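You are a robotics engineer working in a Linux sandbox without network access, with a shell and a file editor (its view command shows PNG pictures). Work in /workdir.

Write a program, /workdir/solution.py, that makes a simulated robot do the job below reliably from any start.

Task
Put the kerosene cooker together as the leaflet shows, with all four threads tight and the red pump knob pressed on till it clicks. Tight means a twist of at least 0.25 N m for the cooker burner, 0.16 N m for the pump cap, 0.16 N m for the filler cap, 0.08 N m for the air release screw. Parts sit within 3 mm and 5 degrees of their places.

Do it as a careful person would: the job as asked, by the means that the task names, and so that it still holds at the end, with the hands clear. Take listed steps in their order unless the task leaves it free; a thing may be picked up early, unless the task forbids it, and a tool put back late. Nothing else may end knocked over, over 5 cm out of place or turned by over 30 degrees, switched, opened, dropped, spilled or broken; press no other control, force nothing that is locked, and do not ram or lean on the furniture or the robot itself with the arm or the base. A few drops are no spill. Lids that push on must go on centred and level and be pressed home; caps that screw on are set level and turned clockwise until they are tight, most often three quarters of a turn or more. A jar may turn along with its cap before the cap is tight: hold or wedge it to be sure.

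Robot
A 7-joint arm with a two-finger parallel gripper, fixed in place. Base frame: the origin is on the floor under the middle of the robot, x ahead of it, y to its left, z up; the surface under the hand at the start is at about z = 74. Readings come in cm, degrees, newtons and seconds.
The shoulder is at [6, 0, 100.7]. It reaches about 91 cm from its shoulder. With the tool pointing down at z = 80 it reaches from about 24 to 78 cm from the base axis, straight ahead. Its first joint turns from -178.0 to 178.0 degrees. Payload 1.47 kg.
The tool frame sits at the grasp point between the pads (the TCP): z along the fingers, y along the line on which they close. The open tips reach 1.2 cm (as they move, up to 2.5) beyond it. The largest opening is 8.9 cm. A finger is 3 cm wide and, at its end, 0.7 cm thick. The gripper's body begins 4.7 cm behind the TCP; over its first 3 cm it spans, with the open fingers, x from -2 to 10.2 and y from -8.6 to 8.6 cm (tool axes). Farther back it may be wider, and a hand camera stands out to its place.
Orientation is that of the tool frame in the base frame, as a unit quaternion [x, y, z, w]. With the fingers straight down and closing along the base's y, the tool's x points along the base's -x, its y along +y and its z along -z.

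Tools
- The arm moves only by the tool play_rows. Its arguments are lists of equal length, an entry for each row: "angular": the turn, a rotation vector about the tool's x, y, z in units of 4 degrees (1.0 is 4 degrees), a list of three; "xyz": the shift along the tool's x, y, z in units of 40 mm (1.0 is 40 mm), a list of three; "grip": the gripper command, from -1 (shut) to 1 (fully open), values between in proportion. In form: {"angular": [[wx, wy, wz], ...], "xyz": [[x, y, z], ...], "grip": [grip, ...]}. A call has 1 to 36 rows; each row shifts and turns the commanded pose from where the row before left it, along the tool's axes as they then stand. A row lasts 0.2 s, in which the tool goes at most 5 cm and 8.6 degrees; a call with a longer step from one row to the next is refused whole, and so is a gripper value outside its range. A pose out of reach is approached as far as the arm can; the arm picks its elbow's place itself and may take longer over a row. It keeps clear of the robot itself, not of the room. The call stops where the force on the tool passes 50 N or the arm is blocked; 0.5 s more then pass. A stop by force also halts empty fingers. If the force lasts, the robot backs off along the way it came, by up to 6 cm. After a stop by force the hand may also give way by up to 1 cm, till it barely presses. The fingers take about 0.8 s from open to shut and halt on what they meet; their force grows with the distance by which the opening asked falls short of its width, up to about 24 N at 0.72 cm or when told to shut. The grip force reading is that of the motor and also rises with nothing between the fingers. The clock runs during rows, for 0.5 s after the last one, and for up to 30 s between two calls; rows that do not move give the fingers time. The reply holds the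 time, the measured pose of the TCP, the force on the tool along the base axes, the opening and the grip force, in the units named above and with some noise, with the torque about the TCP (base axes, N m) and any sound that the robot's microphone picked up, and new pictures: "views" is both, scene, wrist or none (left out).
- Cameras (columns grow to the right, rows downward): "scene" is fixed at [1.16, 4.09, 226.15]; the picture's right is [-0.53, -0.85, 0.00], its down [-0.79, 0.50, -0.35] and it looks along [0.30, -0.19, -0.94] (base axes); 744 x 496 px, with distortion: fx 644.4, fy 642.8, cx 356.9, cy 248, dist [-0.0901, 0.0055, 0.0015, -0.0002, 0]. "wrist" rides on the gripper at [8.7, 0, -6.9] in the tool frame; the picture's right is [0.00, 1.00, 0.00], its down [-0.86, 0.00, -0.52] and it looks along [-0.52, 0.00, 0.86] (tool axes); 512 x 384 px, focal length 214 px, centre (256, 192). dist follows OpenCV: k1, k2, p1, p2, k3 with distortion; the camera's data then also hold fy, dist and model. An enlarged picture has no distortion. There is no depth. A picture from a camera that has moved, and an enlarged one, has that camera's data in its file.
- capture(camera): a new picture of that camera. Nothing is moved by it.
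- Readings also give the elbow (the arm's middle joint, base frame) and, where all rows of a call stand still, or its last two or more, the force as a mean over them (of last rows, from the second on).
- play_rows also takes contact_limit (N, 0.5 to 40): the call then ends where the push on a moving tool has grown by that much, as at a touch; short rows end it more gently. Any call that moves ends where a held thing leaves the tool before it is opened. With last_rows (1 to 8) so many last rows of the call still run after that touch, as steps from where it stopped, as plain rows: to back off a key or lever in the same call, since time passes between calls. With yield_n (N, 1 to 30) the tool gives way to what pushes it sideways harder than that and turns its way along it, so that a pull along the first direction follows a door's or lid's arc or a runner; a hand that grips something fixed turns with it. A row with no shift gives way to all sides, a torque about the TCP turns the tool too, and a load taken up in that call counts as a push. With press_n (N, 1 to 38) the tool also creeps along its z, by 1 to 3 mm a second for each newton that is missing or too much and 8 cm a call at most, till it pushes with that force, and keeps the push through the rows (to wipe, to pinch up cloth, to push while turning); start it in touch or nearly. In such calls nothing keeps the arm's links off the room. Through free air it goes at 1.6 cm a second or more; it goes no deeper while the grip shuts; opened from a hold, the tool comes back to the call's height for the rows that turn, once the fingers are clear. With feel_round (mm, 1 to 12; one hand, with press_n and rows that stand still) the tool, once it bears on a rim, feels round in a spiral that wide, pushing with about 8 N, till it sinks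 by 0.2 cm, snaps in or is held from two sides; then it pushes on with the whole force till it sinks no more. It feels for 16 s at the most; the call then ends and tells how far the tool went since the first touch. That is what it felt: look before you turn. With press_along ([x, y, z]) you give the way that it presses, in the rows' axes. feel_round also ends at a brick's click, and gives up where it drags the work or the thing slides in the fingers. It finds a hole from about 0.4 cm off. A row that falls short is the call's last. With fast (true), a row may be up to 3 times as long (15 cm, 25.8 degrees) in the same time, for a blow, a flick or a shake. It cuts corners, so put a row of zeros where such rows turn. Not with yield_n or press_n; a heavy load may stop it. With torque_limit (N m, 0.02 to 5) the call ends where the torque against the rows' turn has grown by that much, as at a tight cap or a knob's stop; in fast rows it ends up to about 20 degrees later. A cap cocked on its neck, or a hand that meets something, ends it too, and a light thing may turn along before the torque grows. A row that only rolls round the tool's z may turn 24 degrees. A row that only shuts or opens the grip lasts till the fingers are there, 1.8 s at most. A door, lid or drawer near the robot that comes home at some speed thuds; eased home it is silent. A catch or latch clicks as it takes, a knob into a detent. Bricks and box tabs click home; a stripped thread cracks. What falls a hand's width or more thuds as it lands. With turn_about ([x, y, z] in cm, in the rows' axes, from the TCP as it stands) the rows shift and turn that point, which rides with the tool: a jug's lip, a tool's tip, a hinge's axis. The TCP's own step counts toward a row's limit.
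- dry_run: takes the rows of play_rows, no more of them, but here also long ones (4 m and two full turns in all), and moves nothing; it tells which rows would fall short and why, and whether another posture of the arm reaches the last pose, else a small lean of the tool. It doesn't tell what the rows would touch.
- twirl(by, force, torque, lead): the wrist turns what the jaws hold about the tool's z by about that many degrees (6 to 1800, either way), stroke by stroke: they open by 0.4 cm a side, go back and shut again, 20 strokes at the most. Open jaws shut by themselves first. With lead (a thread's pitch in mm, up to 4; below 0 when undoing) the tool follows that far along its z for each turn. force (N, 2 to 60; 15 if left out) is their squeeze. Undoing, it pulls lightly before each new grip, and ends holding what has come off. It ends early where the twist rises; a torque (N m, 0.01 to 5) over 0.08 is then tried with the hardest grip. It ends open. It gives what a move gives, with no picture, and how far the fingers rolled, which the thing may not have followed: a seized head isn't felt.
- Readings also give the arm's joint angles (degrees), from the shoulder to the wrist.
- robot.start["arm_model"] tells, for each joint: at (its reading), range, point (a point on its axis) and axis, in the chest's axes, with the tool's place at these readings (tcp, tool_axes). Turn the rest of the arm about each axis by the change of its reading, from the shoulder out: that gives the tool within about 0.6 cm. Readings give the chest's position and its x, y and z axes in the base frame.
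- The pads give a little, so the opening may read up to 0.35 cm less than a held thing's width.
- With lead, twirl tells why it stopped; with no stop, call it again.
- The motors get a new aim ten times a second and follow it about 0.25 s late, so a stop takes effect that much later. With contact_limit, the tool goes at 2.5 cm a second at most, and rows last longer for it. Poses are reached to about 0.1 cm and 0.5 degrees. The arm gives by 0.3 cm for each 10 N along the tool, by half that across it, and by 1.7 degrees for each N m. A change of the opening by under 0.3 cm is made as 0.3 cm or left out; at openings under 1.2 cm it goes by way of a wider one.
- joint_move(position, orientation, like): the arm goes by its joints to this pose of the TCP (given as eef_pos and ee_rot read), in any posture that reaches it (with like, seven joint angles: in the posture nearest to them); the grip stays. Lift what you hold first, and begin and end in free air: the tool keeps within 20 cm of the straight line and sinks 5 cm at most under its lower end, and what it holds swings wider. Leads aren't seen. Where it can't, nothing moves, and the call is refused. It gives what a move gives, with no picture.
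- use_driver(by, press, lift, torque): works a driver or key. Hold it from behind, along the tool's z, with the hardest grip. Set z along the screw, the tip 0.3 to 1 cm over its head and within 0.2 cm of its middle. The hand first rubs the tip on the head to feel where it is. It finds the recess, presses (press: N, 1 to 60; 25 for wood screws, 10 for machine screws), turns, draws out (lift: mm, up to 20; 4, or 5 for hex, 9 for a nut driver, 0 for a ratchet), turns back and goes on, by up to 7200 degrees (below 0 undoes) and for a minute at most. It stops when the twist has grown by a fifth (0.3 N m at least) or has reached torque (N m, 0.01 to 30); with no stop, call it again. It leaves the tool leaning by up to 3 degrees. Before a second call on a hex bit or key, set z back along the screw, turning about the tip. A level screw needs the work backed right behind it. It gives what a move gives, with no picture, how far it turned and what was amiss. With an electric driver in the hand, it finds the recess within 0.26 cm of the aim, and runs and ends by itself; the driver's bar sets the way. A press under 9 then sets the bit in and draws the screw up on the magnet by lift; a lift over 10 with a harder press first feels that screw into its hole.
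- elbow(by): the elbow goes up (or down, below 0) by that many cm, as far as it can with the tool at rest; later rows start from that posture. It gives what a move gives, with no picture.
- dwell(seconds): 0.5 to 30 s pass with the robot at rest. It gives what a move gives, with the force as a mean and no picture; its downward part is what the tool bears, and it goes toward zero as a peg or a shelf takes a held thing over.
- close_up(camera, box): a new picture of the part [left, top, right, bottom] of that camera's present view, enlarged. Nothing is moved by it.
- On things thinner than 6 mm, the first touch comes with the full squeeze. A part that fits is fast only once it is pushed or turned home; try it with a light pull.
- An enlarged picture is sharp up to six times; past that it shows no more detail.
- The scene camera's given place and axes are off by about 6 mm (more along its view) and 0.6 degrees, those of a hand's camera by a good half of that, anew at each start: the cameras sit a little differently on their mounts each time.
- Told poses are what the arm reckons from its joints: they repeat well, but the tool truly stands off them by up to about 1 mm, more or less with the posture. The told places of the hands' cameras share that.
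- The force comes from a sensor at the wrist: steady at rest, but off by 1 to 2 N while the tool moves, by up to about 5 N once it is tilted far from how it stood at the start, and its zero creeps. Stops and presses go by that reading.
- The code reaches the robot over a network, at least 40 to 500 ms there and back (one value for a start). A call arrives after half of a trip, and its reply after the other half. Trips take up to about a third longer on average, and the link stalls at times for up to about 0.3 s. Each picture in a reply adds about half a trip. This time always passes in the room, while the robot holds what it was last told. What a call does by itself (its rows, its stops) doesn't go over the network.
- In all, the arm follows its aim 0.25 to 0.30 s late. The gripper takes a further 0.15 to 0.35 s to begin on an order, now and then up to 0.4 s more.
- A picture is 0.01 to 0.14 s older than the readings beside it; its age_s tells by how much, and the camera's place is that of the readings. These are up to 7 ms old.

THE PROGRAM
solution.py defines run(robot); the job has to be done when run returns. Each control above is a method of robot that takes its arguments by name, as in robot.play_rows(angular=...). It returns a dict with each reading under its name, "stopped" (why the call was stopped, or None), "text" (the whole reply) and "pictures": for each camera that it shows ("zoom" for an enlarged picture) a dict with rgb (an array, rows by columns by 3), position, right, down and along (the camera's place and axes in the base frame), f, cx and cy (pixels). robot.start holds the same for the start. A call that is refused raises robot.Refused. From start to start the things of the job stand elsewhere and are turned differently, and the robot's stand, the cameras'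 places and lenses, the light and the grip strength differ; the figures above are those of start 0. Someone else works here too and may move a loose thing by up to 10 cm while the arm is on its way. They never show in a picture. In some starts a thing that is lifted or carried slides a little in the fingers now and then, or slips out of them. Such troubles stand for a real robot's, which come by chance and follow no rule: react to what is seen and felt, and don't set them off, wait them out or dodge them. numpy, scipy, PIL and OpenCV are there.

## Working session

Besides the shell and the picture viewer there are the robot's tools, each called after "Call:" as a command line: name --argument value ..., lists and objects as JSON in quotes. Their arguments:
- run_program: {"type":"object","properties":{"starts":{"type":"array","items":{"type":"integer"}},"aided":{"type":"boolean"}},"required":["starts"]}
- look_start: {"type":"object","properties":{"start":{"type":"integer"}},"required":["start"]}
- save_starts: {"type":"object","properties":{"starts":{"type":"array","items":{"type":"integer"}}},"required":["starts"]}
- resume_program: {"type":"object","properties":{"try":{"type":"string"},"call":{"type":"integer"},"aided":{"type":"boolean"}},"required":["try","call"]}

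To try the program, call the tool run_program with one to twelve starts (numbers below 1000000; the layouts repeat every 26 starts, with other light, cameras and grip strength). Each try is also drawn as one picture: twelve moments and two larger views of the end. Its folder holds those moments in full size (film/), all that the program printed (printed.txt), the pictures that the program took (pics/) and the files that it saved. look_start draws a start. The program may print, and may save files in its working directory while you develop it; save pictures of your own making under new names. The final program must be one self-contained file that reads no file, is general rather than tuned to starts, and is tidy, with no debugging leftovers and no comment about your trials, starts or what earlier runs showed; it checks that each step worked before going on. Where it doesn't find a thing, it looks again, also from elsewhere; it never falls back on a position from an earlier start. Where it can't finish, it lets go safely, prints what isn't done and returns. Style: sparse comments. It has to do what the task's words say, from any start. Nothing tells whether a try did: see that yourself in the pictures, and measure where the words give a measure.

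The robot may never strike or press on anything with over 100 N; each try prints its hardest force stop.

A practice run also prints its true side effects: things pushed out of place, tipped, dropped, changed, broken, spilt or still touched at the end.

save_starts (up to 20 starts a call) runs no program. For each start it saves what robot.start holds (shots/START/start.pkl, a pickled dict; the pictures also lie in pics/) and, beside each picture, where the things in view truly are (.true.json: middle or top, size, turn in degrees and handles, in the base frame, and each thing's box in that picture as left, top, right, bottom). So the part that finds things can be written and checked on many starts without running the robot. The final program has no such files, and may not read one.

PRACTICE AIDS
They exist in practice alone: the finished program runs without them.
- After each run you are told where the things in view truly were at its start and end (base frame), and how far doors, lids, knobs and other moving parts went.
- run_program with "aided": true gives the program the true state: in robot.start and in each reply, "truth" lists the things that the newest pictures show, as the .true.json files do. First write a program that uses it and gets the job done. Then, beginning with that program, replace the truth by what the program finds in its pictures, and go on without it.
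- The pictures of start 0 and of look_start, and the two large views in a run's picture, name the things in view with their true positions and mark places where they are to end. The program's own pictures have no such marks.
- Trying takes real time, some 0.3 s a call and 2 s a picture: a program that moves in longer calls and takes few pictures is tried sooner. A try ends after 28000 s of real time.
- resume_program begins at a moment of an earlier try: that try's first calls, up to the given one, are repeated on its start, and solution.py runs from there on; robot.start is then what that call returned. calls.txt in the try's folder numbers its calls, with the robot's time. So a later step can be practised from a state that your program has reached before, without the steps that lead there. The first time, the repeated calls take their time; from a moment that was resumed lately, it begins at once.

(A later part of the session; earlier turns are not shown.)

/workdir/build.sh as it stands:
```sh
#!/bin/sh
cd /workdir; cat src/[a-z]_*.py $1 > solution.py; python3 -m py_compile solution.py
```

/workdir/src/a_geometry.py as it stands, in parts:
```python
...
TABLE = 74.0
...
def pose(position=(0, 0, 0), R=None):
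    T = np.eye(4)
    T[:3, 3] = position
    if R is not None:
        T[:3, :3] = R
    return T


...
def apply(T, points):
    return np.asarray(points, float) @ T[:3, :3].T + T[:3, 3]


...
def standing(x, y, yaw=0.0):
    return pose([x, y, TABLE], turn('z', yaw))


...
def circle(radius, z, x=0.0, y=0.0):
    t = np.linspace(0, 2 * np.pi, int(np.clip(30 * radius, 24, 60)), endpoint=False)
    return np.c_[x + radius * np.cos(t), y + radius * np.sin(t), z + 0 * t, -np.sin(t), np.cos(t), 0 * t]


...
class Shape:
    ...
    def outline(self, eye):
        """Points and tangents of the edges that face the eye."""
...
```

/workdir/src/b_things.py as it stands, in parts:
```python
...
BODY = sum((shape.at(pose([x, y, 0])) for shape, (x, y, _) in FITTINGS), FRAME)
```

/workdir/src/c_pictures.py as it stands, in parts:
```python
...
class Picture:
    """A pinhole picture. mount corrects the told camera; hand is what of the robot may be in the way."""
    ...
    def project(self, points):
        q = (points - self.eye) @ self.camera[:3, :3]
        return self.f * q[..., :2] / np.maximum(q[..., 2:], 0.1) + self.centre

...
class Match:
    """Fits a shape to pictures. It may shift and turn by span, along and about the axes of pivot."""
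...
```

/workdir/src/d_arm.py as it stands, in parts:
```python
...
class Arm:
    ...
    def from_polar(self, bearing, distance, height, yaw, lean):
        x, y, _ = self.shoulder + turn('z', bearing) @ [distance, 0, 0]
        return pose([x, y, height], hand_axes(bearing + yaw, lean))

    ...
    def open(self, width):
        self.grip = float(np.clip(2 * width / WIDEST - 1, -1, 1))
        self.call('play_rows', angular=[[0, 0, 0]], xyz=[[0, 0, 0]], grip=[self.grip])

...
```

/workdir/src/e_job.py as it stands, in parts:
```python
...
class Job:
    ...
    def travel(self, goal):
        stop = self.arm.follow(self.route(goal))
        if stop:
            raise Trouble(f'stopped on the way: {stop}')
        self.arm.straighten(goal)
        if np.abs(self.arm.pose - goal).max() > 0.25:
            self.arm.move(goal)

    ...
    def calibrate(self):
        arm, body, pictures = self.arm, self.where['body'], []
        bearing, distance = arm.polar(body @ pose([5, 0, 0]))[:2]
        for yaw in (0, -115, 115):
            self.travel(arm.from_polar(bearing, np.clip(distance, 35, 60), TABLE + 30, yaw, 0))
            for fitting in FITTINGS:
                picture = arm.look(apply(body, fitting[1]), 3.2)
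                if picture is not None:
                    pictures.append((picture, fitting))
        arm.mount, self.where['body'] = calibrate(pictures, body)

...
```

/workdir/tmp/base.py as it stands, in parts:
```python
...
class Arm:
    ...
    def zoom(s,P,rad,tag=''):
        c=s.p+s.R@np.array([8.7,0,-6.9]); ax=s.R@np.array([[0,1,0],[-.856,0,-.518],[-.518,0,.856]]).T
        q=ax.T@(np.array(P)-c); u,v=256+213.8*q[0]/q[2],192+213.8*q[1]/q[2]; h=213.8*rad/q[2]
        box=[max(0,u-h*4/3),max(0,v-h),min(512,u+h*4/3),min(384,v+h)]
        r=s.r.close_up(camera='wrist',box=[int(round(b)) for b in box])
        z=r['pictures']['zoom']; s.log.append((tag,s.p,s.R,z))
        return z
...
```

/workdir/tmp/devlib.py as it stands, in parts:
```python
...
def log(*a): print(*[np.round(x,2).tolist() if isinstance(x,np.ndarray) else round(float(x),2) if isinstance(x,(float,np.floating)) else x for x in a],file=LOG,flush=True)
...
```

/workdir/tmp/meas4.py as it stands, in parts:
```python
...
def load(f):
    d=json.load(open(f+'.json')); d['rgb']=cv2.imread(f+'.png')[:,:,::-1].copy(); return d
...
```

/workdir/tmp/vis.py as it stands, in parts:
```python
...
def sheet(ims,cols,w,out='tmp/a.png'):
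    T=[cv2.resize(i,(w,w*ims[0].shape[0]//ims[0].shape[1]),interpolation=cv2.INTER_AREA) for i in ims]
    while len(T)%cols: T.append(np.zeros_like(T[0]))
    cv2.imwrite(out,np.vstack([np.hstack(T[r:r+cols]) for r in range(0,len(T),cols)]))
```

```bash
cd /workdir && cat tmp/devlib.py tmp/exp1.py; ls runs; ls runs/008_start4 | head -50
```

```text
# ======== dev only
import pickle, os
TRUE = {'spirit cup':'spirit cup','cooker burner':'burner','inner burner cap':'inner cap','outer burner cap':'outer cap','wind ring':'wind ring','pan support':'pan support','air release screw':'air screw','filler cap':'filler cap','pump plunger':'plunger','pump cap':'pump cap','pump knob':'knob','wooden leg holder':'holder','kerosene cooker body':'body'}
def from_truth(job, truth):
    n=0
    for t in truth:
        T=standing(*t['centre'][:2],t['yaw']); name=TRUE.get(t['name'])
        if t['name']=='cooker leg': n+=1; job.where[f'leg {n}']=raised(T,.6)
        elif name=='body': job.where[name]=T@pose([-6.78,.14,0])
        elif name=='plunger': job.where[name]=raised(T,.6); job.where['block']=T
        elif name=='air screw': job.where[name]=T@SCREW_LYING
        elif name: job.where[name]=T
LOG=open('log.txt','w'); COUNT=[0]; NCALL=[0]
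def log(*a): print(*[np.round(x,2).tolist() if isinstance(x,np.ndarray) else round(float(x),2) if isinstance(x,(float,np.floating)) else x for x in a],file=LOG,flush=True)
_call=Arm.call
def call(self,name,**k):
    r=_call(self,name,**k); NCALL[0]+=1
    extra=[l for l in r['text'].split('\n') if l.split(':')[0] not in('clock','eef_pos','ee_rot','wrist_force','moment','opening','finger_force','joint angles','elbow','chest position','chest axes',"joints allow a turn about the tool's z of")]
    if name!='dwell' or 1: log('    .',r['clock'],name,len(k.get('xyz',[])) or '',{a:b for a,b in k.items() if a not in('xyz','angular','grip','position','orientation','like','seconds')} or '',r['eef_pos'],'F',r['wrist_force'],'M',r['moment'],'o',r['opening'],r['finger_force'],'q',[round(x) for x in r['joint angles']] if len(k.get('xyz',[]))>8 and len(k)==3 or name in('joint_move','twirl') else '',r['stopped'] or '',extra or '')
    return r
Arm.call=call
_locate=locate
def locate(pictures,shape,T,span,pivot=None,others=Shape()):
    m=_locate(pictures,shape,T,span,pivot,others); COUNT[0]+=1
    name=[k for k,v in {**SHAPES,**{a:b[0] for a,b in MARKS.items()}}.items() if v is shape] or ['?']
    log('  fit',COUNT[0],name[0],'score',m.score,'x',m.x,'at',m.pose[:3,3])
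    for j,p in enumerate(pictures[:4]):
        im=p.rgb[:,:,::-1].copy()
        for u in p.project(apply(m.pose,p.outline(shape,m.pose,others)[:,:3])): cv2.circle(im,tuple(np.round(u).astype(int)),1,(255,255,0),-1)
        cv2.imwrite(f'f{COUNT[0]:03d}_{j}_{name[0].replace(" ","")}.jpg',im)
    pickle.dump(([(p.rgb,p.f,p.centre,p.told,p.camera,p.hand.solids) for p in pictures],name[0],T,span,pivot,others.solids,m.pose,(shape.edges,shape.solids,shape.flanks)),open(f'f{COUNT[0]:03d}.pkl','wb'))
    return m
def run(robot):
    job=Job(robot); arm=job.arm
    arm.open(8.89); arm.move(pose([0,0,108-arm.pose[2,3]])@arm.pose)
    job.where={}
    job.travel(arm.from_polar(0,45,115,0,0))
    from_truth(job,robot.capture(camera='wrist')['truth'])
    from_truth(job,robot.start['truth']) if len(job.where)<19 else 0
    log(sorted(job.where))
    job.where['leaflet']=standing(72,-6,0)
    job.calibrate(); log('mount',arm.mount,job.where['body'][:3,3])
    for part in PARTS[:9]:
        log('==',part.name)
        take,put=job.plan(part,job.where['body']@part.seat); log('plan',arm.polar(take),arm.polar(put))
        job.pick(part,take)
        job.in_hand(part)
        job.travel(raised(put,part.entry+max(4.5,2.2+1.6*part.radius)))
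        job.in_hand(part); seat=job.aim(part); goal=job.goal_for(part,seat); foot=job.load[1][:3,3]
        arm.move(raised(goal,part.entry+0.5)); arm.settle(goal,foot)
        log('before',apply(arm.pose,foot)-seat[:3,3])
        arm.move(raised(goal,-1.0),0.12,contact_limit=5); arm.rest()
        log('after',apply(arm.pose,foot)-seat[:3,3])
        job.in_hand(part); log('after, seen',(arm.pose@job.load[1])[:3,3]-seat[:3,3])
        if part.torque:
            for i in range(2):
                arm.call('twirl',by=1440,force=20,torque=0.33,lead=1.0)
                if 'no stop' not in arm.state['text']: break
        job.where[part.name]=arm.pose@job.load[1]; job.load=None; job.fitted.append(part.name)
        arm.open(part.width+1.4); arm.rise(6)
        m=job.sight(part.name,part.shape,pose(job.where[part.name][:3,3]),[.5,.5,.6,0,0,0],left_out=job.beneath(part,seat)); job.where[part.name]=m.pose
        log('seen',m.pose[:3,3]-seat[:3,3])
002_start1
004_start1
005_start1
006_start4
007_start4
008_start4
calls.txt
f001.pkl
f001_0_spiritcup.jpg
f002.pkl
f002_0_spiritcup.jpg
f003.pkl
f003_0_spiritcup.jpg
f004.pkl
f004_0_stud.jpg
f005.pkl
f005_0_spiritcup.jpg
f006.pkl
f006_0_spiritcup.jpg
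f007.pkl
f007_0_burner.jpg
f008.pkl
f008_0_burner.jpg
f009.pkl
f009_0_burner.jpg
f010.pkl
f010_0_stud.jpg
f011.pkl
f011_0_burner.jpg
f012.pkl
f012_0_burner.jpg
f013.pkl
f013_0_innercap.jpg
f014.pkl
f014_0_innercap.jpg
f015.pkl
f015_0_innercap.jpg
f016.pkl
f016_0_burner.jpg
f017.pkl
f017_0_innercap.jpg
f018.pkl
f018_0_innercap.jpg
f019.pkl
f019_0_outercap.jpg
f020.pkl
f020_0_outercap.jpg
f021.pkl
f021_0_outercap.jpg
f022.pkl
f022_0_burner.jpg
f023.pkl
f023_0_outercap.jpg
f024.pkl
f024_0_outercap.jpg
f025.pkl
```

```bash
cd /workdir && head -60 runs/008_start4/log.txt | cut -c1-260; ls runs/008_start4/pics | head -40
```

```text
    . 0.8 play_rows 1  [45.31, -16.47, 103.88] F [0.0, -0.1, -0.1] M [0.02, 0.01, 0.0] o 8.89 0.1 q   ['mean force: [0.0, -0.12, -0.07]']
    . 1.9 play_rows 2  [45.31, -16.5, 107.96] F [0.0, -0.2, -0.4] M [0.03, 0.0, -0.01] o 8.89 0.1 q   
    . 8.3 play_rows 28  [50.98, 0.06, 115.09] F [-0.1, 0.0, 0.3] M [0.01, -0.03, 0.0] o 8.89 0.0 q [-22, -3, 21, 90, 1, 93, -1]  
['air screw', 'block', 'body', 'burner', 'filler cap', 'inner cap', 'knob', 'leg 1', 'leg 2', 'leg 3', 'leg 4', 'outer cap', 'pan support', 'plunger', 'pump cap', 'spirit cup', 'wind ring']
    . 10.2 play_rows 5  [49.13, 0.12, 104.02] F [-0.2, -0.2, 0.4] M [0.04, -0.03, 0.0] o 8.89 0.0 q   
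    . 11.4 dwell   [49.15, 0.11, 104.01] F [-0.1, -0.2, 0.1] M [0.04, -0.02, 0.0] o 8.89 0.1 q   ['mean force: [-0.09, -0.28, 0.08]']
    . 17.7 play_rows 18  [49.19, 0.05, 103.9] F [-0.4, -0.5, -0.4] M [0.07, -0.06, -0.01] o 8.89 0.0 q [-33, -11, 30, 115, 6, 74, 110]  
    . 19.3 joint_move   [49.06, 0.11, 104.03] F [-0.1, 0.1, 0.0] M [-0.02, -0.01, -0.01] o 8.89 0.0 q [0, -9, 0, 115, 0, 74, 115]  
    . 20.5 dwell   [49.06, 0.11, 104.05] F [0.0, 0.1, -0.1] M [-0.01, -0.01, -0.01] o 8.89 0.1 q   ['mean force: [-0.01, 0.05, -0.04]']
    . 29.6 play_rows 33  [49.08, 0.1, 103.95] F [0.0, 0.1, -0.3] M [-0.01, 0.0, 0.0] o 8.89 0.0 q [15, -10, -14, 115, -2, 74, -113]  
    . 30.7 dwell   [49.06, 0.12, 103.97] F [0.2, 0.1, -0.1] M [-0.01, 0.04, 0.01] o 8.89 0.0 q   ['mean force: [0.3, 0.08, -0.09]']
mount [2.51, 0.4, 0.69, -0.06, -9.63, 15.32] [50.17, 4.93, 74.0]
== spirit cup
plan [44.38, 63.92, 76.45, 0.0, 0.0] [6.38, 44.43, 81.65, 0.0, 0.0]
    . 37.7 play_rows 1  [49.06, 0.12, 103.98] F [0.2, 0.2, -0.1] M [-0.02, 0.02, 0.0] o 7.42 0.0 q   ['mean force: [0.28, 0.11, -0.11]']
    . 44.0 play_rows 27  [51.6, 44.64, 83.46] F [-0.3, -0.1, -0.4] M [0.01, -0.04, 0.0] o 7.42 0.1 q [45, 40, -1, 81, 1, 58, -1]  
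    . 45.1 dwell   [51.61, 44.66, 83.49] F [-0.1, 0.1, -0.1] M [-0.01, -0.03, 0.0] o 7.42 0.1 q   ['mean force: [-0.23, 0.03, -0.12]']
  fit 1 spirit cup score 0.72 x [0.08, -0.02, 0.0, 0.0, 0.0, 0.0] at [51.78, 44.68, 74.0]
    . 47.0 play_rows 2  [51.74, 44.74, 78.3] F [0.1, 0.1, 0.2] M [0.0, -0.01, 0.0] o 7.42 0.1 q   
    . 48.1 dwell   [51.75, 44.7, 78.31] F [0.1, -0.1, -0.2] M [0.02, 0.01, 0.0] o 7.42 0.1 q   ['mean force: [0.0, -0.09, -0.12]']
    . 49.8 play_rows 5 {'contact_limit': 6} [51.75, 44.71, 76.4] F [-0.2, 0.0, 0.1] M [0.01, -0.04, 0.0] o 7.42 0.1 q   
    . 51.7 play_rows 1  [51.75, 44.71, 76.43] F [-0.4, 0.1, 0.1] M [-0.01, -0.06, 0.0] o 5.4 27.8 q   ['mean force: [-0.24, 0.01, 0.22]']
    . 53.4 play_rows 5  [51.77, 44.68, 81.45] F [0.0, -0.4, -0.5] M [0.06, 0.01, 0.0] o 5.4 28.0 q   
    . 54.6 dwell   [51.77, 44.69, 81.41] F [0.2, -0.3, -0.5] M [0.05, 0.02, 0.0] o 5.4 27.9 q   ['mean force: [0.18, -0.29, -0.47]']
  fit 2 spirit cup score 0.67 x [0.04, -0.03, -0.05, 0.0, 0.08, 0.0] at [51.8, 44.71, 79.03]
    . 61.1 play_rows 21  [50.32, 4.94, 89.9] F [0.2, -0.2, -0.4] M [0.03, 0.02, 0.0] o 5.4 27.7 q [24, 0, -18, 129, 0, 51, 0]  
    . 62.3 dwell   [50.32, 4.94, 89.92] F [0.2, -0.2, -0.4] M [0.03, 0.02, 0.0] o 5.4 27.7 q   ['mean force: [0.08, -0.27, -0.42]']
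  fit 3 spirit cup score 0.66 x [-0.01, -0.0, 0.01, 0.0, 0.07, 0.0] at [50.37, 4.94, 87.53]
  fit 4 stud score 0.36 x [-1.12, 0.58, 0.0, 0.0, 0.0, 0.0] at [49.05, 5.51, 74.0]
    . 64.9 play_rows 3  [48.97, 5.51, 83.78] F [0.3, -0.3, -0.1] M [0.05, 0.03, 0.0] o 5.4 28.3 q   
    . 66.1 dwell   [48.98, 5.5, 83.82] F [0.0, -0.5, -0.2] M [0.07, 0.0, 0.0] o 5.4 27.4 q   ['mean force: [0.12, -0.42, -0.12]']
    . 67.7 play_rows 1  [48.98, 5.5, 83.81] F [0.1, -0.4, -0.2] M [0.06, 0.01, 0.0] o 5.4 27.7 q   
    . 68.9 dwell   [48.98, 5.5, 83.81] F [0.1, -0.4, -0.1] M [0.07, 0.02, 0.0] o 5.4 28.4 q   ['mean force: [0.12, -0.41, -0.13]']
    . 69.8 play_rows 1  [48.98, 5.5, 83.81] F [0.1, -0.4, -0.2] M [0.06, 0.01, 0.0] o 5.4 28.3 q   
    . 71.0 dwell   [48.98, 5.5, 83.81] F [0.2, -0.4, -0.1] M [0.07, 0.03, 0.0] o 5.4 27.3 q   ['mean force: [0.15, -0.41, -0.11]']
    . 71.9 play_rows 1  [49.08, 5.52, 83.78] F [0.1, -0.3, 0.1] M [0.04, 0.01, 0.0] o 5.4 27.6 q   
    . 73.0 dwell   [49.07, 5.52, 83.78] F [0.0, -0.1, -0.1] M [0.02, 0.0, 0.01] o 5.4 28.1 q   ['mean force: [0.04, -0.2, 0.0]']
    . 73.9 play_rows 1  [49.07, 5.52, 83.78] F [0.0, -0.3, -0.1] M [0.03, 0.0, 0.0] o 5.4 27.7 q   
    . 75.1 dwell   [49.07, 5.52, 83.78] F [0.1, -0.3, 0.0] M [0.03, 0.01, 0.0] o 5.4 28.2 q   ['mean force: [0.03, -0.23, -0.02]']
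    . 76.0 play_rows 1  [48.94, 5.4, 83.79] F [0.1, -0.3, -0.5] M [0.04, 0.01, 0.0] o 5.4 27.6 q   
before [-0.09, -0.1, 2.2]
    . 78.3 play_rows 27 {'contact_limit': 5} [48.98, 5.43, 83.28] F [-0.2, -0.1, 0.5] M [0.01, 0.0, 0.0] o 5.4 27.9 q  stopped in row 8: the force on the tool changed by as much as was asked; the commanded pose now lies on the row's line, as far along as the t
    . 79.5 dwell   [49.0, 5.43, 83.28] F [-0.1, 0.0, 0.2] M [0.0, 0.0, 0.0] o 5.4 27.2 q   ['mean force: [-0.1, 0.0, 0.39]']
after [-0.03, -0.07, 1.69]
  fit 5 spirit cup score 0.65 x [-0.01, -0.0, 0.02, 0.0, -0.79, 0.0] at [49.0, 5.43, 80.88]
after, seen [-0.05, -0.07, 1.68]
    . 81.6 play_rows 1  [49.0, 5.43, 83.27] F [0.0, 0.0, 0.2] M [0.01, 0.0, 0.01] o 6.77 0.0 q   ['mean force: [0.01, -0.02, 0.19]']
    . 83.0 play_rows 3  [48.91, 5.42, 89.23] F [-0.1, 0.0, -0.1] M [0.01, -0.02, -0.01] o 6.77 0.0 q   
    . 84.1 dwell   [48.93, 5.42, 89.24] F [-0.1, 0.0, 0.0] M [0.01, -0.02, -0.01] o 6.77 0.1 q   ['mean force: [-0.09, -0.03, -0.01]']
  fit 6 spirit cup score 0.08 x [-0.36, -0.37, 0.46, 0.0, 0.0, 0.0] at [48.64, 5.06, 81.34]
seen [-0.41, -0.45, 2.14]
== burner
plan [32.82, 68.65, 80.82, 0.0, 0.0] [6.38, 44.43, 86.3, 0.0, 0.0]
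    . 85.8 play_rows 1  [48.92, 5.42, 89.24] F [-0.1, 0.0, 0.0] M [0.01, -0.02, -0.01] o 6.77 0.2 q   ['mean force: [-0.1, -0.05, -0.04]']
    . 89.9 play_rows 17  [63.83, 37.31, 87.83] F [0.4, 0.0, 0.6] M [0.0, 0.05, -0.01] o 6.77 0.0 q [34, 52, -3, 54, 2, 74, -1]  
    . 91.1 dwell   [63.83, 37.27, 87.8] F [0.0, 0.0, 0.3] M [0.0, -0.01, 0.0] o 6.77 0.0 q   ['mean force: [-0.06, 0.04, 0.33]']
  fit 7 burner score 0.73 x [0.08, 0.07, 0.0, 0.0, 0.0, 0.0] at [63.78, 37.27, 74.0]
    . 92.9 play_rows 2  [63.78, 37.23, 82.92] F [-0.7, 0.2, 0.9] M [-0.01, -0.11, -0.01] o 6.77 0.0 q   
    . 94.1 dwell   [63.74, 37.2, 82.8] F [0.0, 0.2, 0.2] M [-0.03, -0.01, 0.0] o 6.77 0.0 q   ['mean force: [-0.04, 0.13, 0.17]']
    . 95.0 play_rows 1  [63.76, 37.3, 82.78] F [-0.1, 0.0, 0.3] M [0.0, -0.01, 0.01] o 6.77 0.1 q   
000_scene.json
000_scene.png
000_wrist.json
000_wrist.png
005_wrist.json
005_wrist.png
008_zoom.json
008_zoom.png
009_zoom.json
009_zoom.png
010_zoom.json
010_zoom.png
011_zoom.json
011_zoom.png
012_zoom.json
012_zoom.png
013_zoom.json
013_zoom.png
014_zoom.json
014_zoom.png
015_zoom.json
015_zoom.png
021_zoom.json
021_zoom.png
022_zoom.json
022_zoom.png
023_zoom.json
023_zoom.png
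024_zoom.json
024_zoom.png
025_zoom.json
025_zoom.png
026_zoom.json
026_zoom.png
027_zoom.json
027_zoom.png
031_zoom.json
031_zoom.png
032_zoom.json
032_zoom.png
```

```bash
cd /workdir && cat runs/008_start4/pics/008_zoom.json; echo; cat runs/008_start4/pics/009_zoom.json; echo; cat runs/008_start4/pics/005_wrist.json | head -c 600; echo; head -30 runs/008_start4/calls.txt | cut -c1-200; cat tmp/t1.py; cat tmp/mont.py
```

```text
{"position": [57.8, 0.14, 111.04], "right": [-0.0014, -1.0, 0.0036], "down": [-0.8578, 0.003, 0.5139], "along": [-0.5139, -0.0024, -0.8578], "f": 1282.8, "cx": 462.7, "cy": 524.4, "age_s": 0.051}
{"position": [57.81, 0.14, 111.04], "right": [-0.0014, -1.0, 0.0036], "down": [-0.8578, 0.003, 0.5139], "along": [-0.5139, -0.0024, -0.8578], "f": 1281.8, "cx": -308.2, "cy": 220.8, "age_s": 0.037}
{"position": [59.73, 0.07, 122.05], "right": [-0.0006, -1.0, 0.0026], "down": [-0.8532, 0.0018, 0.5215], "along": [-0.5215, -0.0019, -0.8532], "f": 213.8, "cx": 256.0, "cy": 192.0, "age_s": 0.044}
1 0.8 s play_rows
2 1.9 s play_rows
3 8.3 s play_rows
4 8.4 s capture
5 10.2 s play_rows
6 11.4 s dwell
7 11.6 s close_up
8 11.9 s close_up
9 12.1 s close_up
10 12.4 s close_up
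11 12.6 s close_up
12 12.9 s close_up
13 13.1 s close_up
14 13.4 s close_up
15 17.7 s play_rows
16 19.3 s joint_move
17 20.5 s dwell
18 20.6 s close_up
19 20.9 s close_up
20 21.1 s close_up
21 21.4 s close_up
22 21.7 s close_up
23 21.9 s close_up
24 22.2 s close_up
25 29.6 s play_rows
26 30.7 s dwell
27 30.9 s close_up
28 31.2 s close_up
29 31.4 s close_up
30 31.7 s close_up
import pickle,time
exec(open('src/a_geometry.py').read()+open('src/b_things.py').read()+open('src/c_pictures.py').read())
import sys; sys.path.insert(0,'tmp'); from vis import sheet
def overlay(m,p,k=1):
    im=cv2.resize(p.rgb[:,:,::-1],None,fx=k,fy=k).copy(); T=m.pose
    for u in p.project(apply(T,p.outline(m.shape,T,m.others)[:,:3])): cv2.circle(im,tuple(np.round((u+.5)*k-.5).astype(int)),1,(255,255,0),-1)
    return im
L=pickle.load(open('runs/006_start4/log.pkl','rb'))
names={'riser':0,'valve':1,'fill':2,'pump':3,'s0':4,'s1':5,'s2':6,'s3':7}
body=standing(49.1,-1.7,-85)@pose([-6.78,.14,0])
pics=[(Picture(l[3],hand=gripper(8.9).at(pose(l[1],l[2]))),FITTINGS[names[l[0]]]) for l in L if l[0]!='all']
t=time.time(); h,B=calibrate(pics,body); print(np.round(h,3),np.round(B[:3,3],2),heading(B[:3,0]),time.time()-t)
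for n,i in names.items():
    sh,sp=FITTINGS[i]; ps=[p for p,f in pics if f is FITTINGS[i]]
    for p in ps: p.camera=p.told@twist(h)
    m=Match(ps,sh,B@pose([sp[0],sp[1],0]),[.3,.3,.3,0,0,0],pivot=B@pose([sp[0],sp[1],0])).refine(); print(n,np.round(m.x[:3],3),round(m.score,2))
L=pickle.load(open('runs/007_start4/log.pkl','rb')); ims=[]
for n,sh,T,sp in (('cooker burner',BURNER,standing(63.7,37.2),0),('spirit cup',CUP,standing(51.7,44.7),0),('wind ring',WIND_RING,standing(38.3,31.7),0),('inner burner cap',INNER_CAP,standing(30.2,31.3),0),('outer burner cap',OUTER_CAP,standing(33.8,-3),0),('leg',LEG,raised(standing(49.4,36.1),.6),0),('pump cap',PUMP_CAP,standing(28.8,-21.5),0),('pump plunger',PLUNGER,raised(standing(39.8,-25.6),.6),0),('pump plunger',BLOCK,standing(39.8,-25.6,-123),45),('pump knob',KNOB,standing(32.5,-43.6),0),('filler cap',FILLER_CAP,standing(40.1,-55.8),0),('pan support',PAN_SUPPORT,standing(54.6,-35.5,178),4),('air release screw',AIR_SCREW,standing(38.3,-36.2,-90)@SCREW_LYING,20)):
    ps=[Picture(l[3],h) for l in L if l[0]==n]; t=time.time()
    ms=[locate([p],sh,pose([.5,-.6,0])@T,[1.2,1.2,0,0,0,sp]) for p in ps]; t=(time.time()-t)/3
    m=locate(ps,sh,ms[0].pose,[.2,.2,.2,0,0,2 if sp else 0])
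    print(n,[(np.round(k.pose[:2,3]-m.pose[:2,3],2).tolist(),round(float(k.score),2)) for k in ms],np.round(m.pose[:3,3]-T[:3,3],2),round(m.score,2),round(t,2))
    ims.append(overlay(m,ps[1]))
sheet(ims,5,380)
import sys,cv2,numpy as np
out=sys.argv[1]; cols=int(sys.argv[2]); w=int(sys.argv[3]); fs=sys.argv[4:]
ims=[cv2.imread(f) for f in fs]
h=max(int(round(i.shape[0]*w/i.shape[1])) for i in ims)
T=[]
for f,i in zip(fs,ims):
    j=cv2.resize(i,(w,int(round(i.shape[0]*w/i.shape[1]))),interpolation=cv2.INTER_AREA if w<i.shape[1] else cv2.INTER_CUBIC)
    t=np.zeros((h,w,3),np.uint8); t[:j.shape[0]]=j
    cv2.putText(t,f.split('/')[-1][:-4],(3,14),0,0.45,(0,255,255),1); T.append(t)
while len(T)%cols: T.append(np.zeros_like(T[0]))
cv2.imwrite(out,np.vstack([np.hstack(T[r:r+cols]) for r in range(0,len(T),cols)]))
```

```bash
cd /workdir && cat > tmp/t2.py <<'E'
import pickle,time,json,glob
exec(open('src/a_geometry.py').read()+open('src/b_things.py').read()+open('src/c_pictures.py').read())
import sys; sys.path.insert(0,'tmp'); from vis import sheet
def overlay(m,p,k=1):
    im=cv2.resize(p.rgb[:,:,::-1],None,fx=k,fy=k).copy(); T=m.pose
    for u in p.project(apply(T,p.outline(m.shape,T,m.others)[:,:3])): cv2.circle(im,tuple(np.round((u+.5)*k-.5).astype(int)),1,(255,255,0),-1)
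    return im
fs=sorted(glob.glob('runs/008_start4/pics/0[0-3]*zoom.json'))
fs=[f for f in fs if int(f.split('/')[-1][:3])<=38]; print(fs)
body=standing(49.1,-1.7,-85)@pose([-6.78,.14,0])
ims=[]
for i,f in enumerate(fs):
    d=json.load(open(f)); d['rgb']=cv2.imread(f[:-4]+'png')[:,:,::-1].copy()
    p=Picture(d); print(i,d['position'],d['f'],d['cx'],d['cy'])
    m=Match([p],BODY,body,[0]*6); ims.append(overlay(m,p))
sheet(ims,5,380)
E
python3 tmp/t2.py; grep -n "def sheet" -A8 tmp/vis.py
```

```text
['runs/008_start4/pics/008_zoom.json', 'runs/008_start4/pics/009_zoom.json', 'runs/008_start4/pics/010_zoom.json', 'runs/008_start4/pics/011_zoom.json', 'runs/008_start4/pics/012_zoom.json', 'runs/008_start4/pics/013_zoom.json', 'runs/008_start4/pics/014_zoom.json', 'runs/008_start4/pics/015_zoom.json', 'runs/008_start4/pics/021_zoom.json', 'runs/008_start4/pics/022_zoom.json', 'runs/008_start4/pics/023_zoom.json', 'runs/008_start4/pics/024_zoom.json', 'runs/008_start4/pics/025_zoom.json', 'runs/008_start4/pics/026_zoom.json', 'runs/008_start4/pics/027_zoom.json', 'runs/008_start4/pics/031_zoom.json', 'runs/008_start4/pics/032_zoom.json', 'runs/008_start4/pics/033_zoom.json', 'runs/008_start4/pics/034_zoom.json', 'runs/008_start4/pics/035_zoom.json', 'runs/008_start4/pics/036_zoom.json', 'runs/008_start4/pics/037_zoom.json', 'runs/008_start4/pics/038_zoom.json']
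0 [57.8, 0.14, 111.04] 1282.8 462.7 524.4
1 [57.81, 0.14, 111.04] 1281.8 -308.2 220.8
2 [57.81, 0.14, 111.04] 1281.8 -350.1 489.4
3 [57.8, 0.14, 111.03] 1088.1 -305.9 746.8
4 [57.81, 0.14, 111.04] 1282.8 674.5 246.6
5 [57.8, 0.14, 111.04] 1282.8 846.1 835.2
6 [57.81, 0.14, 111.04] 1282.8 145.3 289.8
7 [57.8, 0.14, 111.04] 1281.8 176.3 903.0
8 [45.52, -7.73, 111.05] 1282.8 163.3 379.8
9 [45.52, -7.73, 111.05] 1033.7 547.3 928.3
10 [45.52, -7.73, 111.05] 1053.9 797.2 769.5
11 [45.52, -7.73, 111.05] 1282.8 -199.7 301.2
12 [45.52, -7.73, 111.05] 1281.8 268.0 82.9
13 [45.52, -7.73, 111.05] 1282.8 24.7 821.4
14 [45.52, -7.73, 111.05] 1282.8 562.3 497.4
15 [45.44, 8.0, 110.95] 1282.8 180.1 759.6
16 [45.44, 8.0, 110.95] 1281.8 694.9 92.5
17 [45.44, 8.0, 110.95] 1282.8 444.1 22.8
18 [45.44, 8.0, 110.95] 1282.8 202.9 -44.4
19 [45.44, 8.0, 110.95] 1282.8 405.7 1152.0
20 [45.44, 8.0, 110.95] 1282.8 -275.9 995.4
21 [45.44, 8.0, 110.95] 1281.8 579.1 567.9
22 [45.44, 8.0, 110.95] 1281.8 28.8 375.5
52:def sheet(ims,cols,w,out='tmp/a.png'):
53-    T=[cv2.resize(i,(w,w*ims[0].shape[0]//ims[0].shape[1]),interpolation=cv2.INTER_AREA) for i in ims]
54-    while len(T)%cols: T.append(np.zeros_like(T[0]))
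55-    cv2.imwrite(out,np.vstack([np.hstack(T[r:r+cols]) for r in range(0,len(T),cols)]))
```

View /workdir/tmp/a.png

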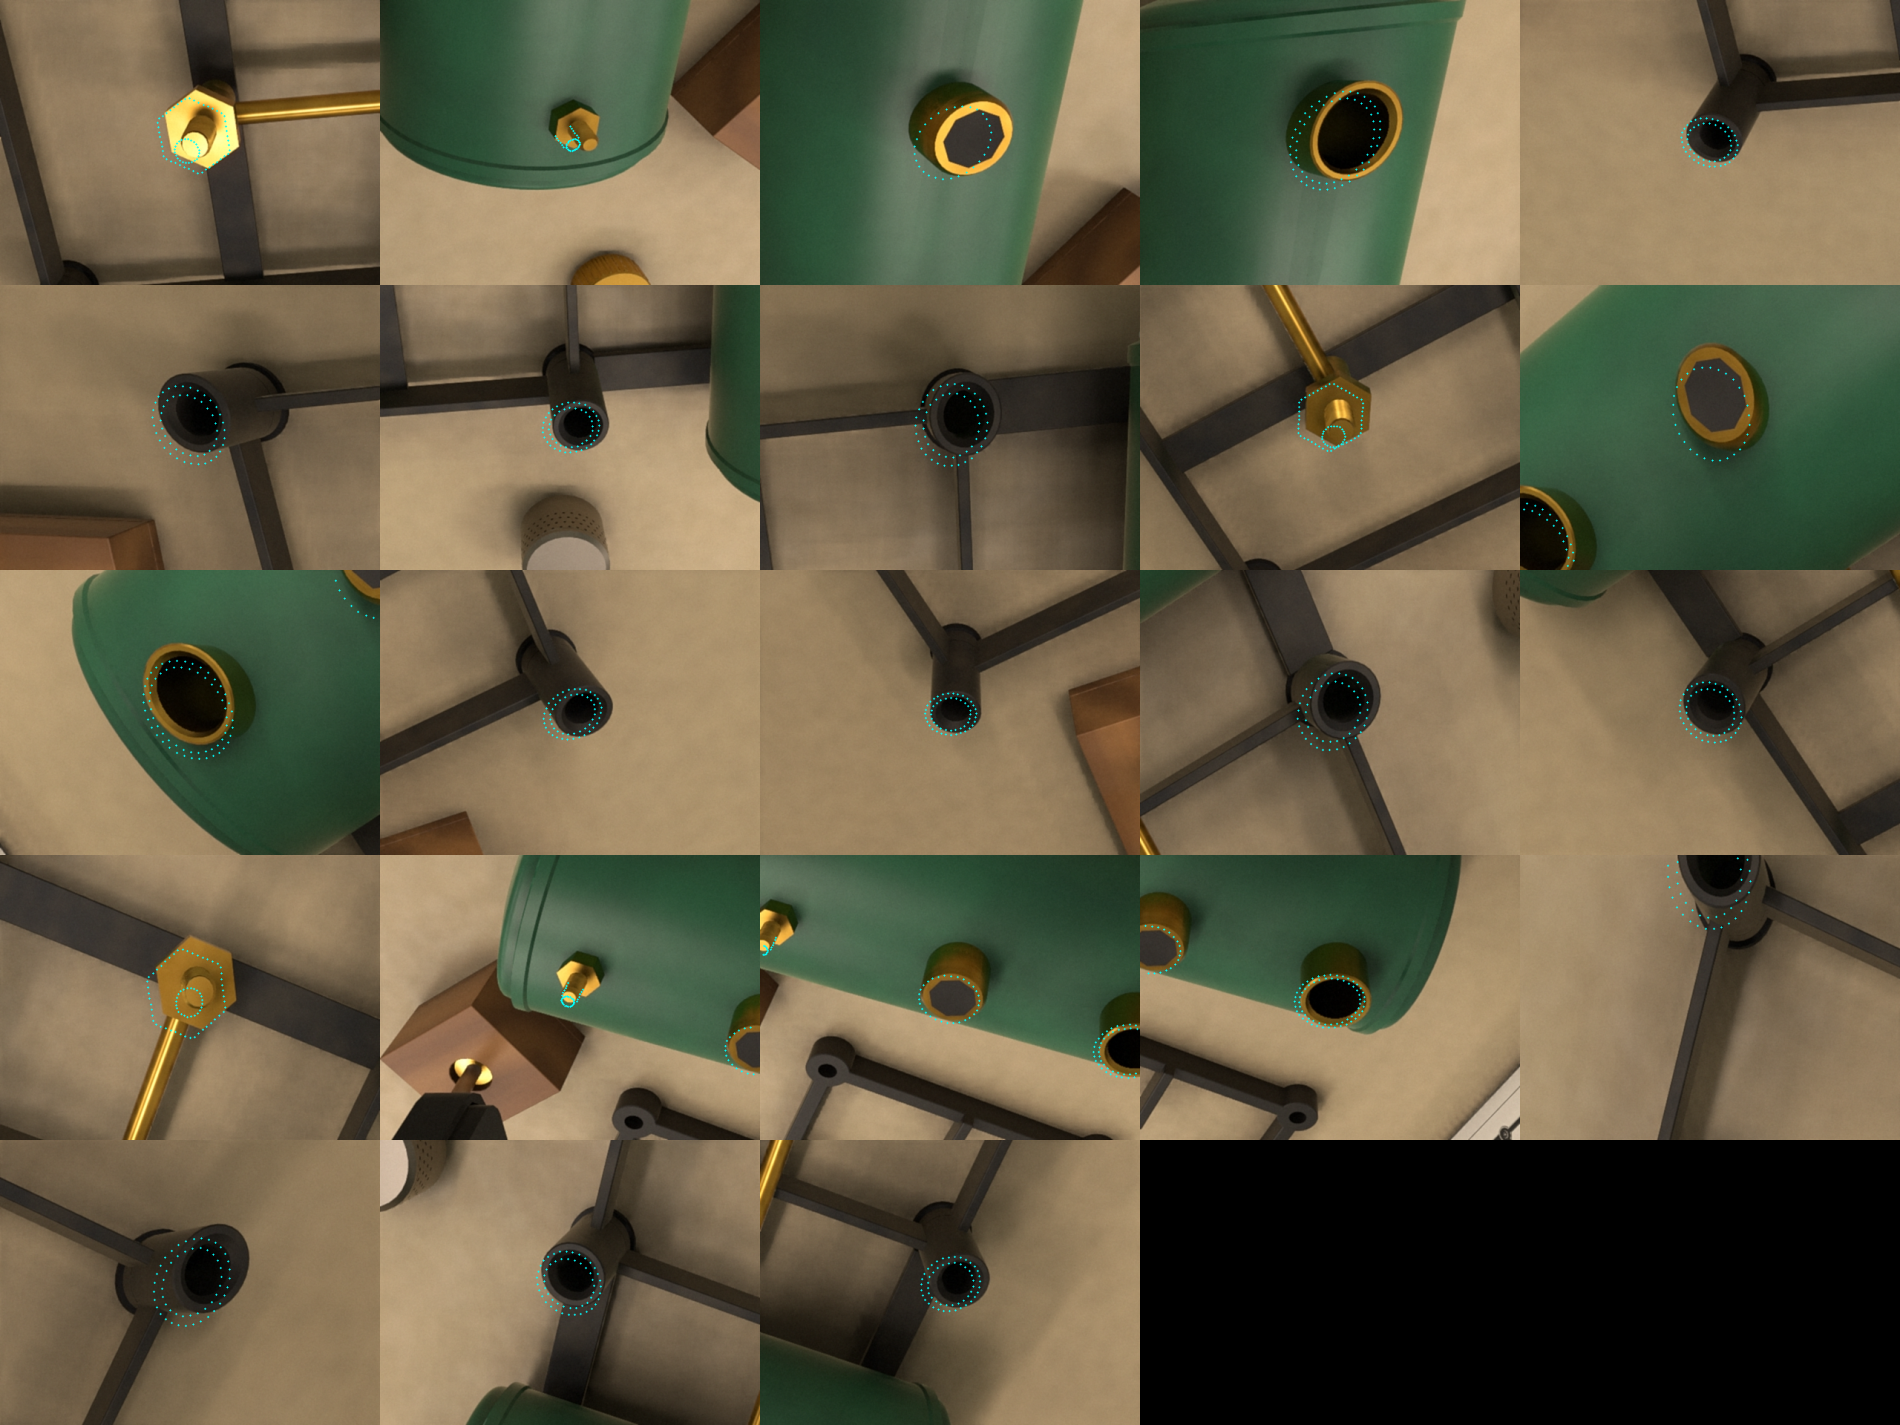

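```bash
cd /workdir && python3 - <<'E'
import json
t=json.load(open('shots/4/pics/000_scene.true.json'))
t=t if isinstance(t,list) else t.get('things',t)
for x in t: print({k:v for k,v in x.items() if k!='box'})
E
python3 - <<'E'
import re
s=open('/workdir/src/e_job.py').read()
s=s.replace("""        for yaw in (0, -115, 115):
            self.travel(arm.from_polar(bearing, np.clip(distance, 35, 60), TABLE + 30, yaw, 0))
""","""        for aside, yaw in ((12, 0), (12, 115), (-12, -115)):
            self.travel(arm.from_polar(bearing + aside, np.clip(distance, 35, 60), TABLE + 30, yaw, 0))
""")
open('/workdir/src/e_job.py','w').write(s)
E
```

```text
{'name': 'kerosene cooker body', 'centre': [49.1, -1.7, 80.1], 'size': [30.9, 19.4, 12.2], 'yaw': -85.0, 'tilt': 0, 'foot_top_z': [74.0, 86.2]}
{'name': 'spirit cup', 'centre': [51.7, 44.7, 74.7], 'size': [5.4, 5.4, 1.4], 'yaw': 56.0, 'tilt': 0, 'foot_top_z': [74.0, 75.4]}
{'name': 'inner burner cap', 'centre': [30.2, 31.3, 75.2], 'size': [2.4, 2.4, 2.5], 'yaw': -7.0, 'tilt': 0, 'foot_top_z': [74.0, 76.5]}
{'name': 'outer burner cap', 'centre': [33.8, -3.0, 75.6], 'size': [3.8, 3.8, 3.2], 'yaw': -61.0, 'tilt': 0, 'foot_top_z': [74.0, 77.2]}
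{'name': 'wind ring', 'centre': [38.3, 31.7, 75.3], 'size': [5.6, 5.5, 2.6], 'yaw': -106.0, 'tilt': 0, 'foot_top_z': [74.0, 76.6]}
{'name': 'cooker leg', 'centre': [49.4, 36.1, 81.6], 'size': [1.2, 1.2, 14.1], 'yaw': -92.0, 'tilt': 0, 'foot_top_z': [74.6, 88.7]}
{'name': 'cooker leg', 'centre': [49.2, 30.8, 81.6], 'size': [1.2, 1.2, 14.1], 'yaw': -92.0, 'tilt': 0, 'foot_top_z': [74.6, 88.7]}
{'name': 'cooker leg', 'centre': [49.0, 25.4, 81.6], 'size': [1.2, 1.2, 14.1], 'yaw': -92.0, 'tilt': 0, 'foot_top_z': [74.6, 88.7]}
{'name': 'cooker leg', 'centre': [48.8, 20.1, 81.6], 'size': [1.2, 1.2, 14.1], 'yaw': -92.0, 'tilt': 0, 'foot_top_z': [74.6, 88.7]}
{'name': 'pan support', 'centre': [54.6, -35.5, 75.0], 'size': [17.2, 17.1, 2.0], 'yaw': 178.0, 'tilt': 0, 'foot_top_z': [74.0, 76.0]}
{'name': 'pump plunger', 'centre': [39.8, -25.6, 79.5], 'size': [1.7, 1.7, 9.8], 'yaw': -123.0, 'tilt': 0, 'foot_top_z': [74.6, 84.4]}
{'name': 'cooker burner', 'centre': [63.7, 37.2, 76.9], 'size': [5.8, 5.8, 5.8], 'yaw': 97.0, 'tilt': 0, 'foot_top_z': [74.0, 79.8]}
{'name': 'pump cap', 'centre': [28.8, -21.5, 74.7], 'size': [3.2, 3.2, 1.5], 'yaw': 158.0, 'tilt': 0, 'foot_top_z': [74.0, 75.5]}
{'name': 'pump knob', 'centre': [32.5, -43.6, 75.0], 'size': [2.6, 2.6, 1.9], 'yaw': -6.0, 'tilt': 0, 'foot_top_z': [74.0, 75.9]}
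{'name': 'filler cap', 'centre': [40.1, -55.8, 74.8], 'size': [3.2, 3.2, 1.6], 'yaw': 152.0, 'tilt': 0, 'foot_top_z': [74.0, 75.6]}
{'name': 'air release screw', 'centre': [38.3, -36.2, 74.7], 'size': [3.0, 1.7, 2.6], 'yaw': -90.0, 'tilt': 112, 'foot_top_z': [73.4, 76.0]}
```

```bash
cd /workdir && python3 - <<'E'
s=open('tmp/devlib.py').read()
s=s.replace("        elif name: job.where[name]=T\n","        elif name: job.where[name]=T\n    if n==4:\n        L=[job.where[f'leg {i}'] for i in (1,2,3,4)]; job.where['holder']=pose(np.r_[np.mean([l[:2,3] for l in L],0),TABLE],L[0][:3,:3])\n")
open('tmp/devlib.py','w').write(s)
s=open('tmp/exp1.py').read()
s=s.replace("    job.calibrate()","""    for axis in (0,1):
        rows=[]
        for d in [1]*10+[-1]*14:
            v=[0,0,0]; v[axis]=d*0.03/4
            r=robot.play_rows(angular=[[0,0,0]]*2,xyz=[v,[0,0,0]],grip=[1,1]); rows.append(r['eef_pos'])
        log('steps',axis,np.round((np.array(rows)-rows[0])*100).astype(int).T)
    job.calibrate()""")
open('tmp/exp1.py','w').write(s)
E
cat tmp/devlib.py tmp/exp1.py > tmp/d.py; ./build.sh tmp/d.py
```

```text
(no output)
```

Call:
run_program --starts '[4]' --aided true

```text
start 4: the program ran to its end; ended at 552 s after 347 calls; force stops 0; side effects: none; picture: runs/009_start4/film.png
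truly, at the start (base frame, cm): kerosene cooker body middle [49.1, -1.7, 80.1], turned -85.0 degrees; spirit cup middle [51.7, 44.7, 74.7], turned 56.0 degrees; inner burner cap middle [30.2, 31.3, 75.2], turned -7.0 degrees; outer burner cap middle [33.8, -3.0, 75.6], turned -61.0 degrees; wind ring middle [38.3, 31.7, 75.3], turned -106.0 degrees; cooker leg middle [49.4, 36.1, 81.6], turned -92.0 degrees; cooker leg middle [49.2, 30.8, 81.6], turned -92.0 degrees; cooker leg middle [49.0, 25.4, 81.6], turned -92.0 degrees; cooker leg middle [48.8, 20.1, 81.6], turned -92.0 degrees; pan support middle [54.6, -35.5, 75.0], turned 178.0 degrees; pump plunger middle [39.8, -25.6, 79.5], turned -123.0 degrees; cooker burner middle [63.7, 37.2, 76.9], turned 97.0 degrees; pump cap middle [28.8, -21.5, 74.7], turned 158.0 degrees; pump knob middle [32.5, -43.6, 75.0], turned -6.0 degrees; filler cap middle [40.1, -55.8, 74.8], turned 152.0 degrees; air release screw middle [38.3, -36.2, 74.7], turned -90.0 degrees
truly, at the end (base frame, cm): kerosene cooker body middle [49.1, -1.7, 80.1], turned -85.0 degrees; spirit cup middle [48.6, 5.1, 79.9], turned 19.0 degrees; inner burner cap middle [48.6, 5.0, 85.6], turned -53.0 degrees; wind ring middle [49.9, 5.3, 86.1], turned -141.0 degrees; cooker leg middle [40.4, 11.9, 82.2], turned -113.0 degrees; cooker leg middle [55.4, 13.1, 82.2], turned -112.0 degrees; cooker leg middle [41.7, -3.0, 82.2], turned -127.0 degrees; cooker leg middle [56.6, -1.9, 82.2], turned -120.0 degrees; pan support middle [54.6, -35.5, 75.0], turned 178.0 degrees; pump plunger middle [39.8, -25.6, 79.5], turned -123.0 degrees; cooker burner middle [48.5, 5.0, 82.6], turned 100.0 degrees; pump cap middle [28.8, -21.5, 74.7], turned 158.0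 degrees; pump knob middle [32.5, -43.6, 75.0], turned -6.0 degrees; filler cap middle [40.1, -55.8, 74.8], turned 152.0 degrees; air release screw middle [38.3, -36.2, 74.7], turned -90.0 degrees; leaflet middle [82.0, -10.3, 87.3], turned -94.0 degrees
```

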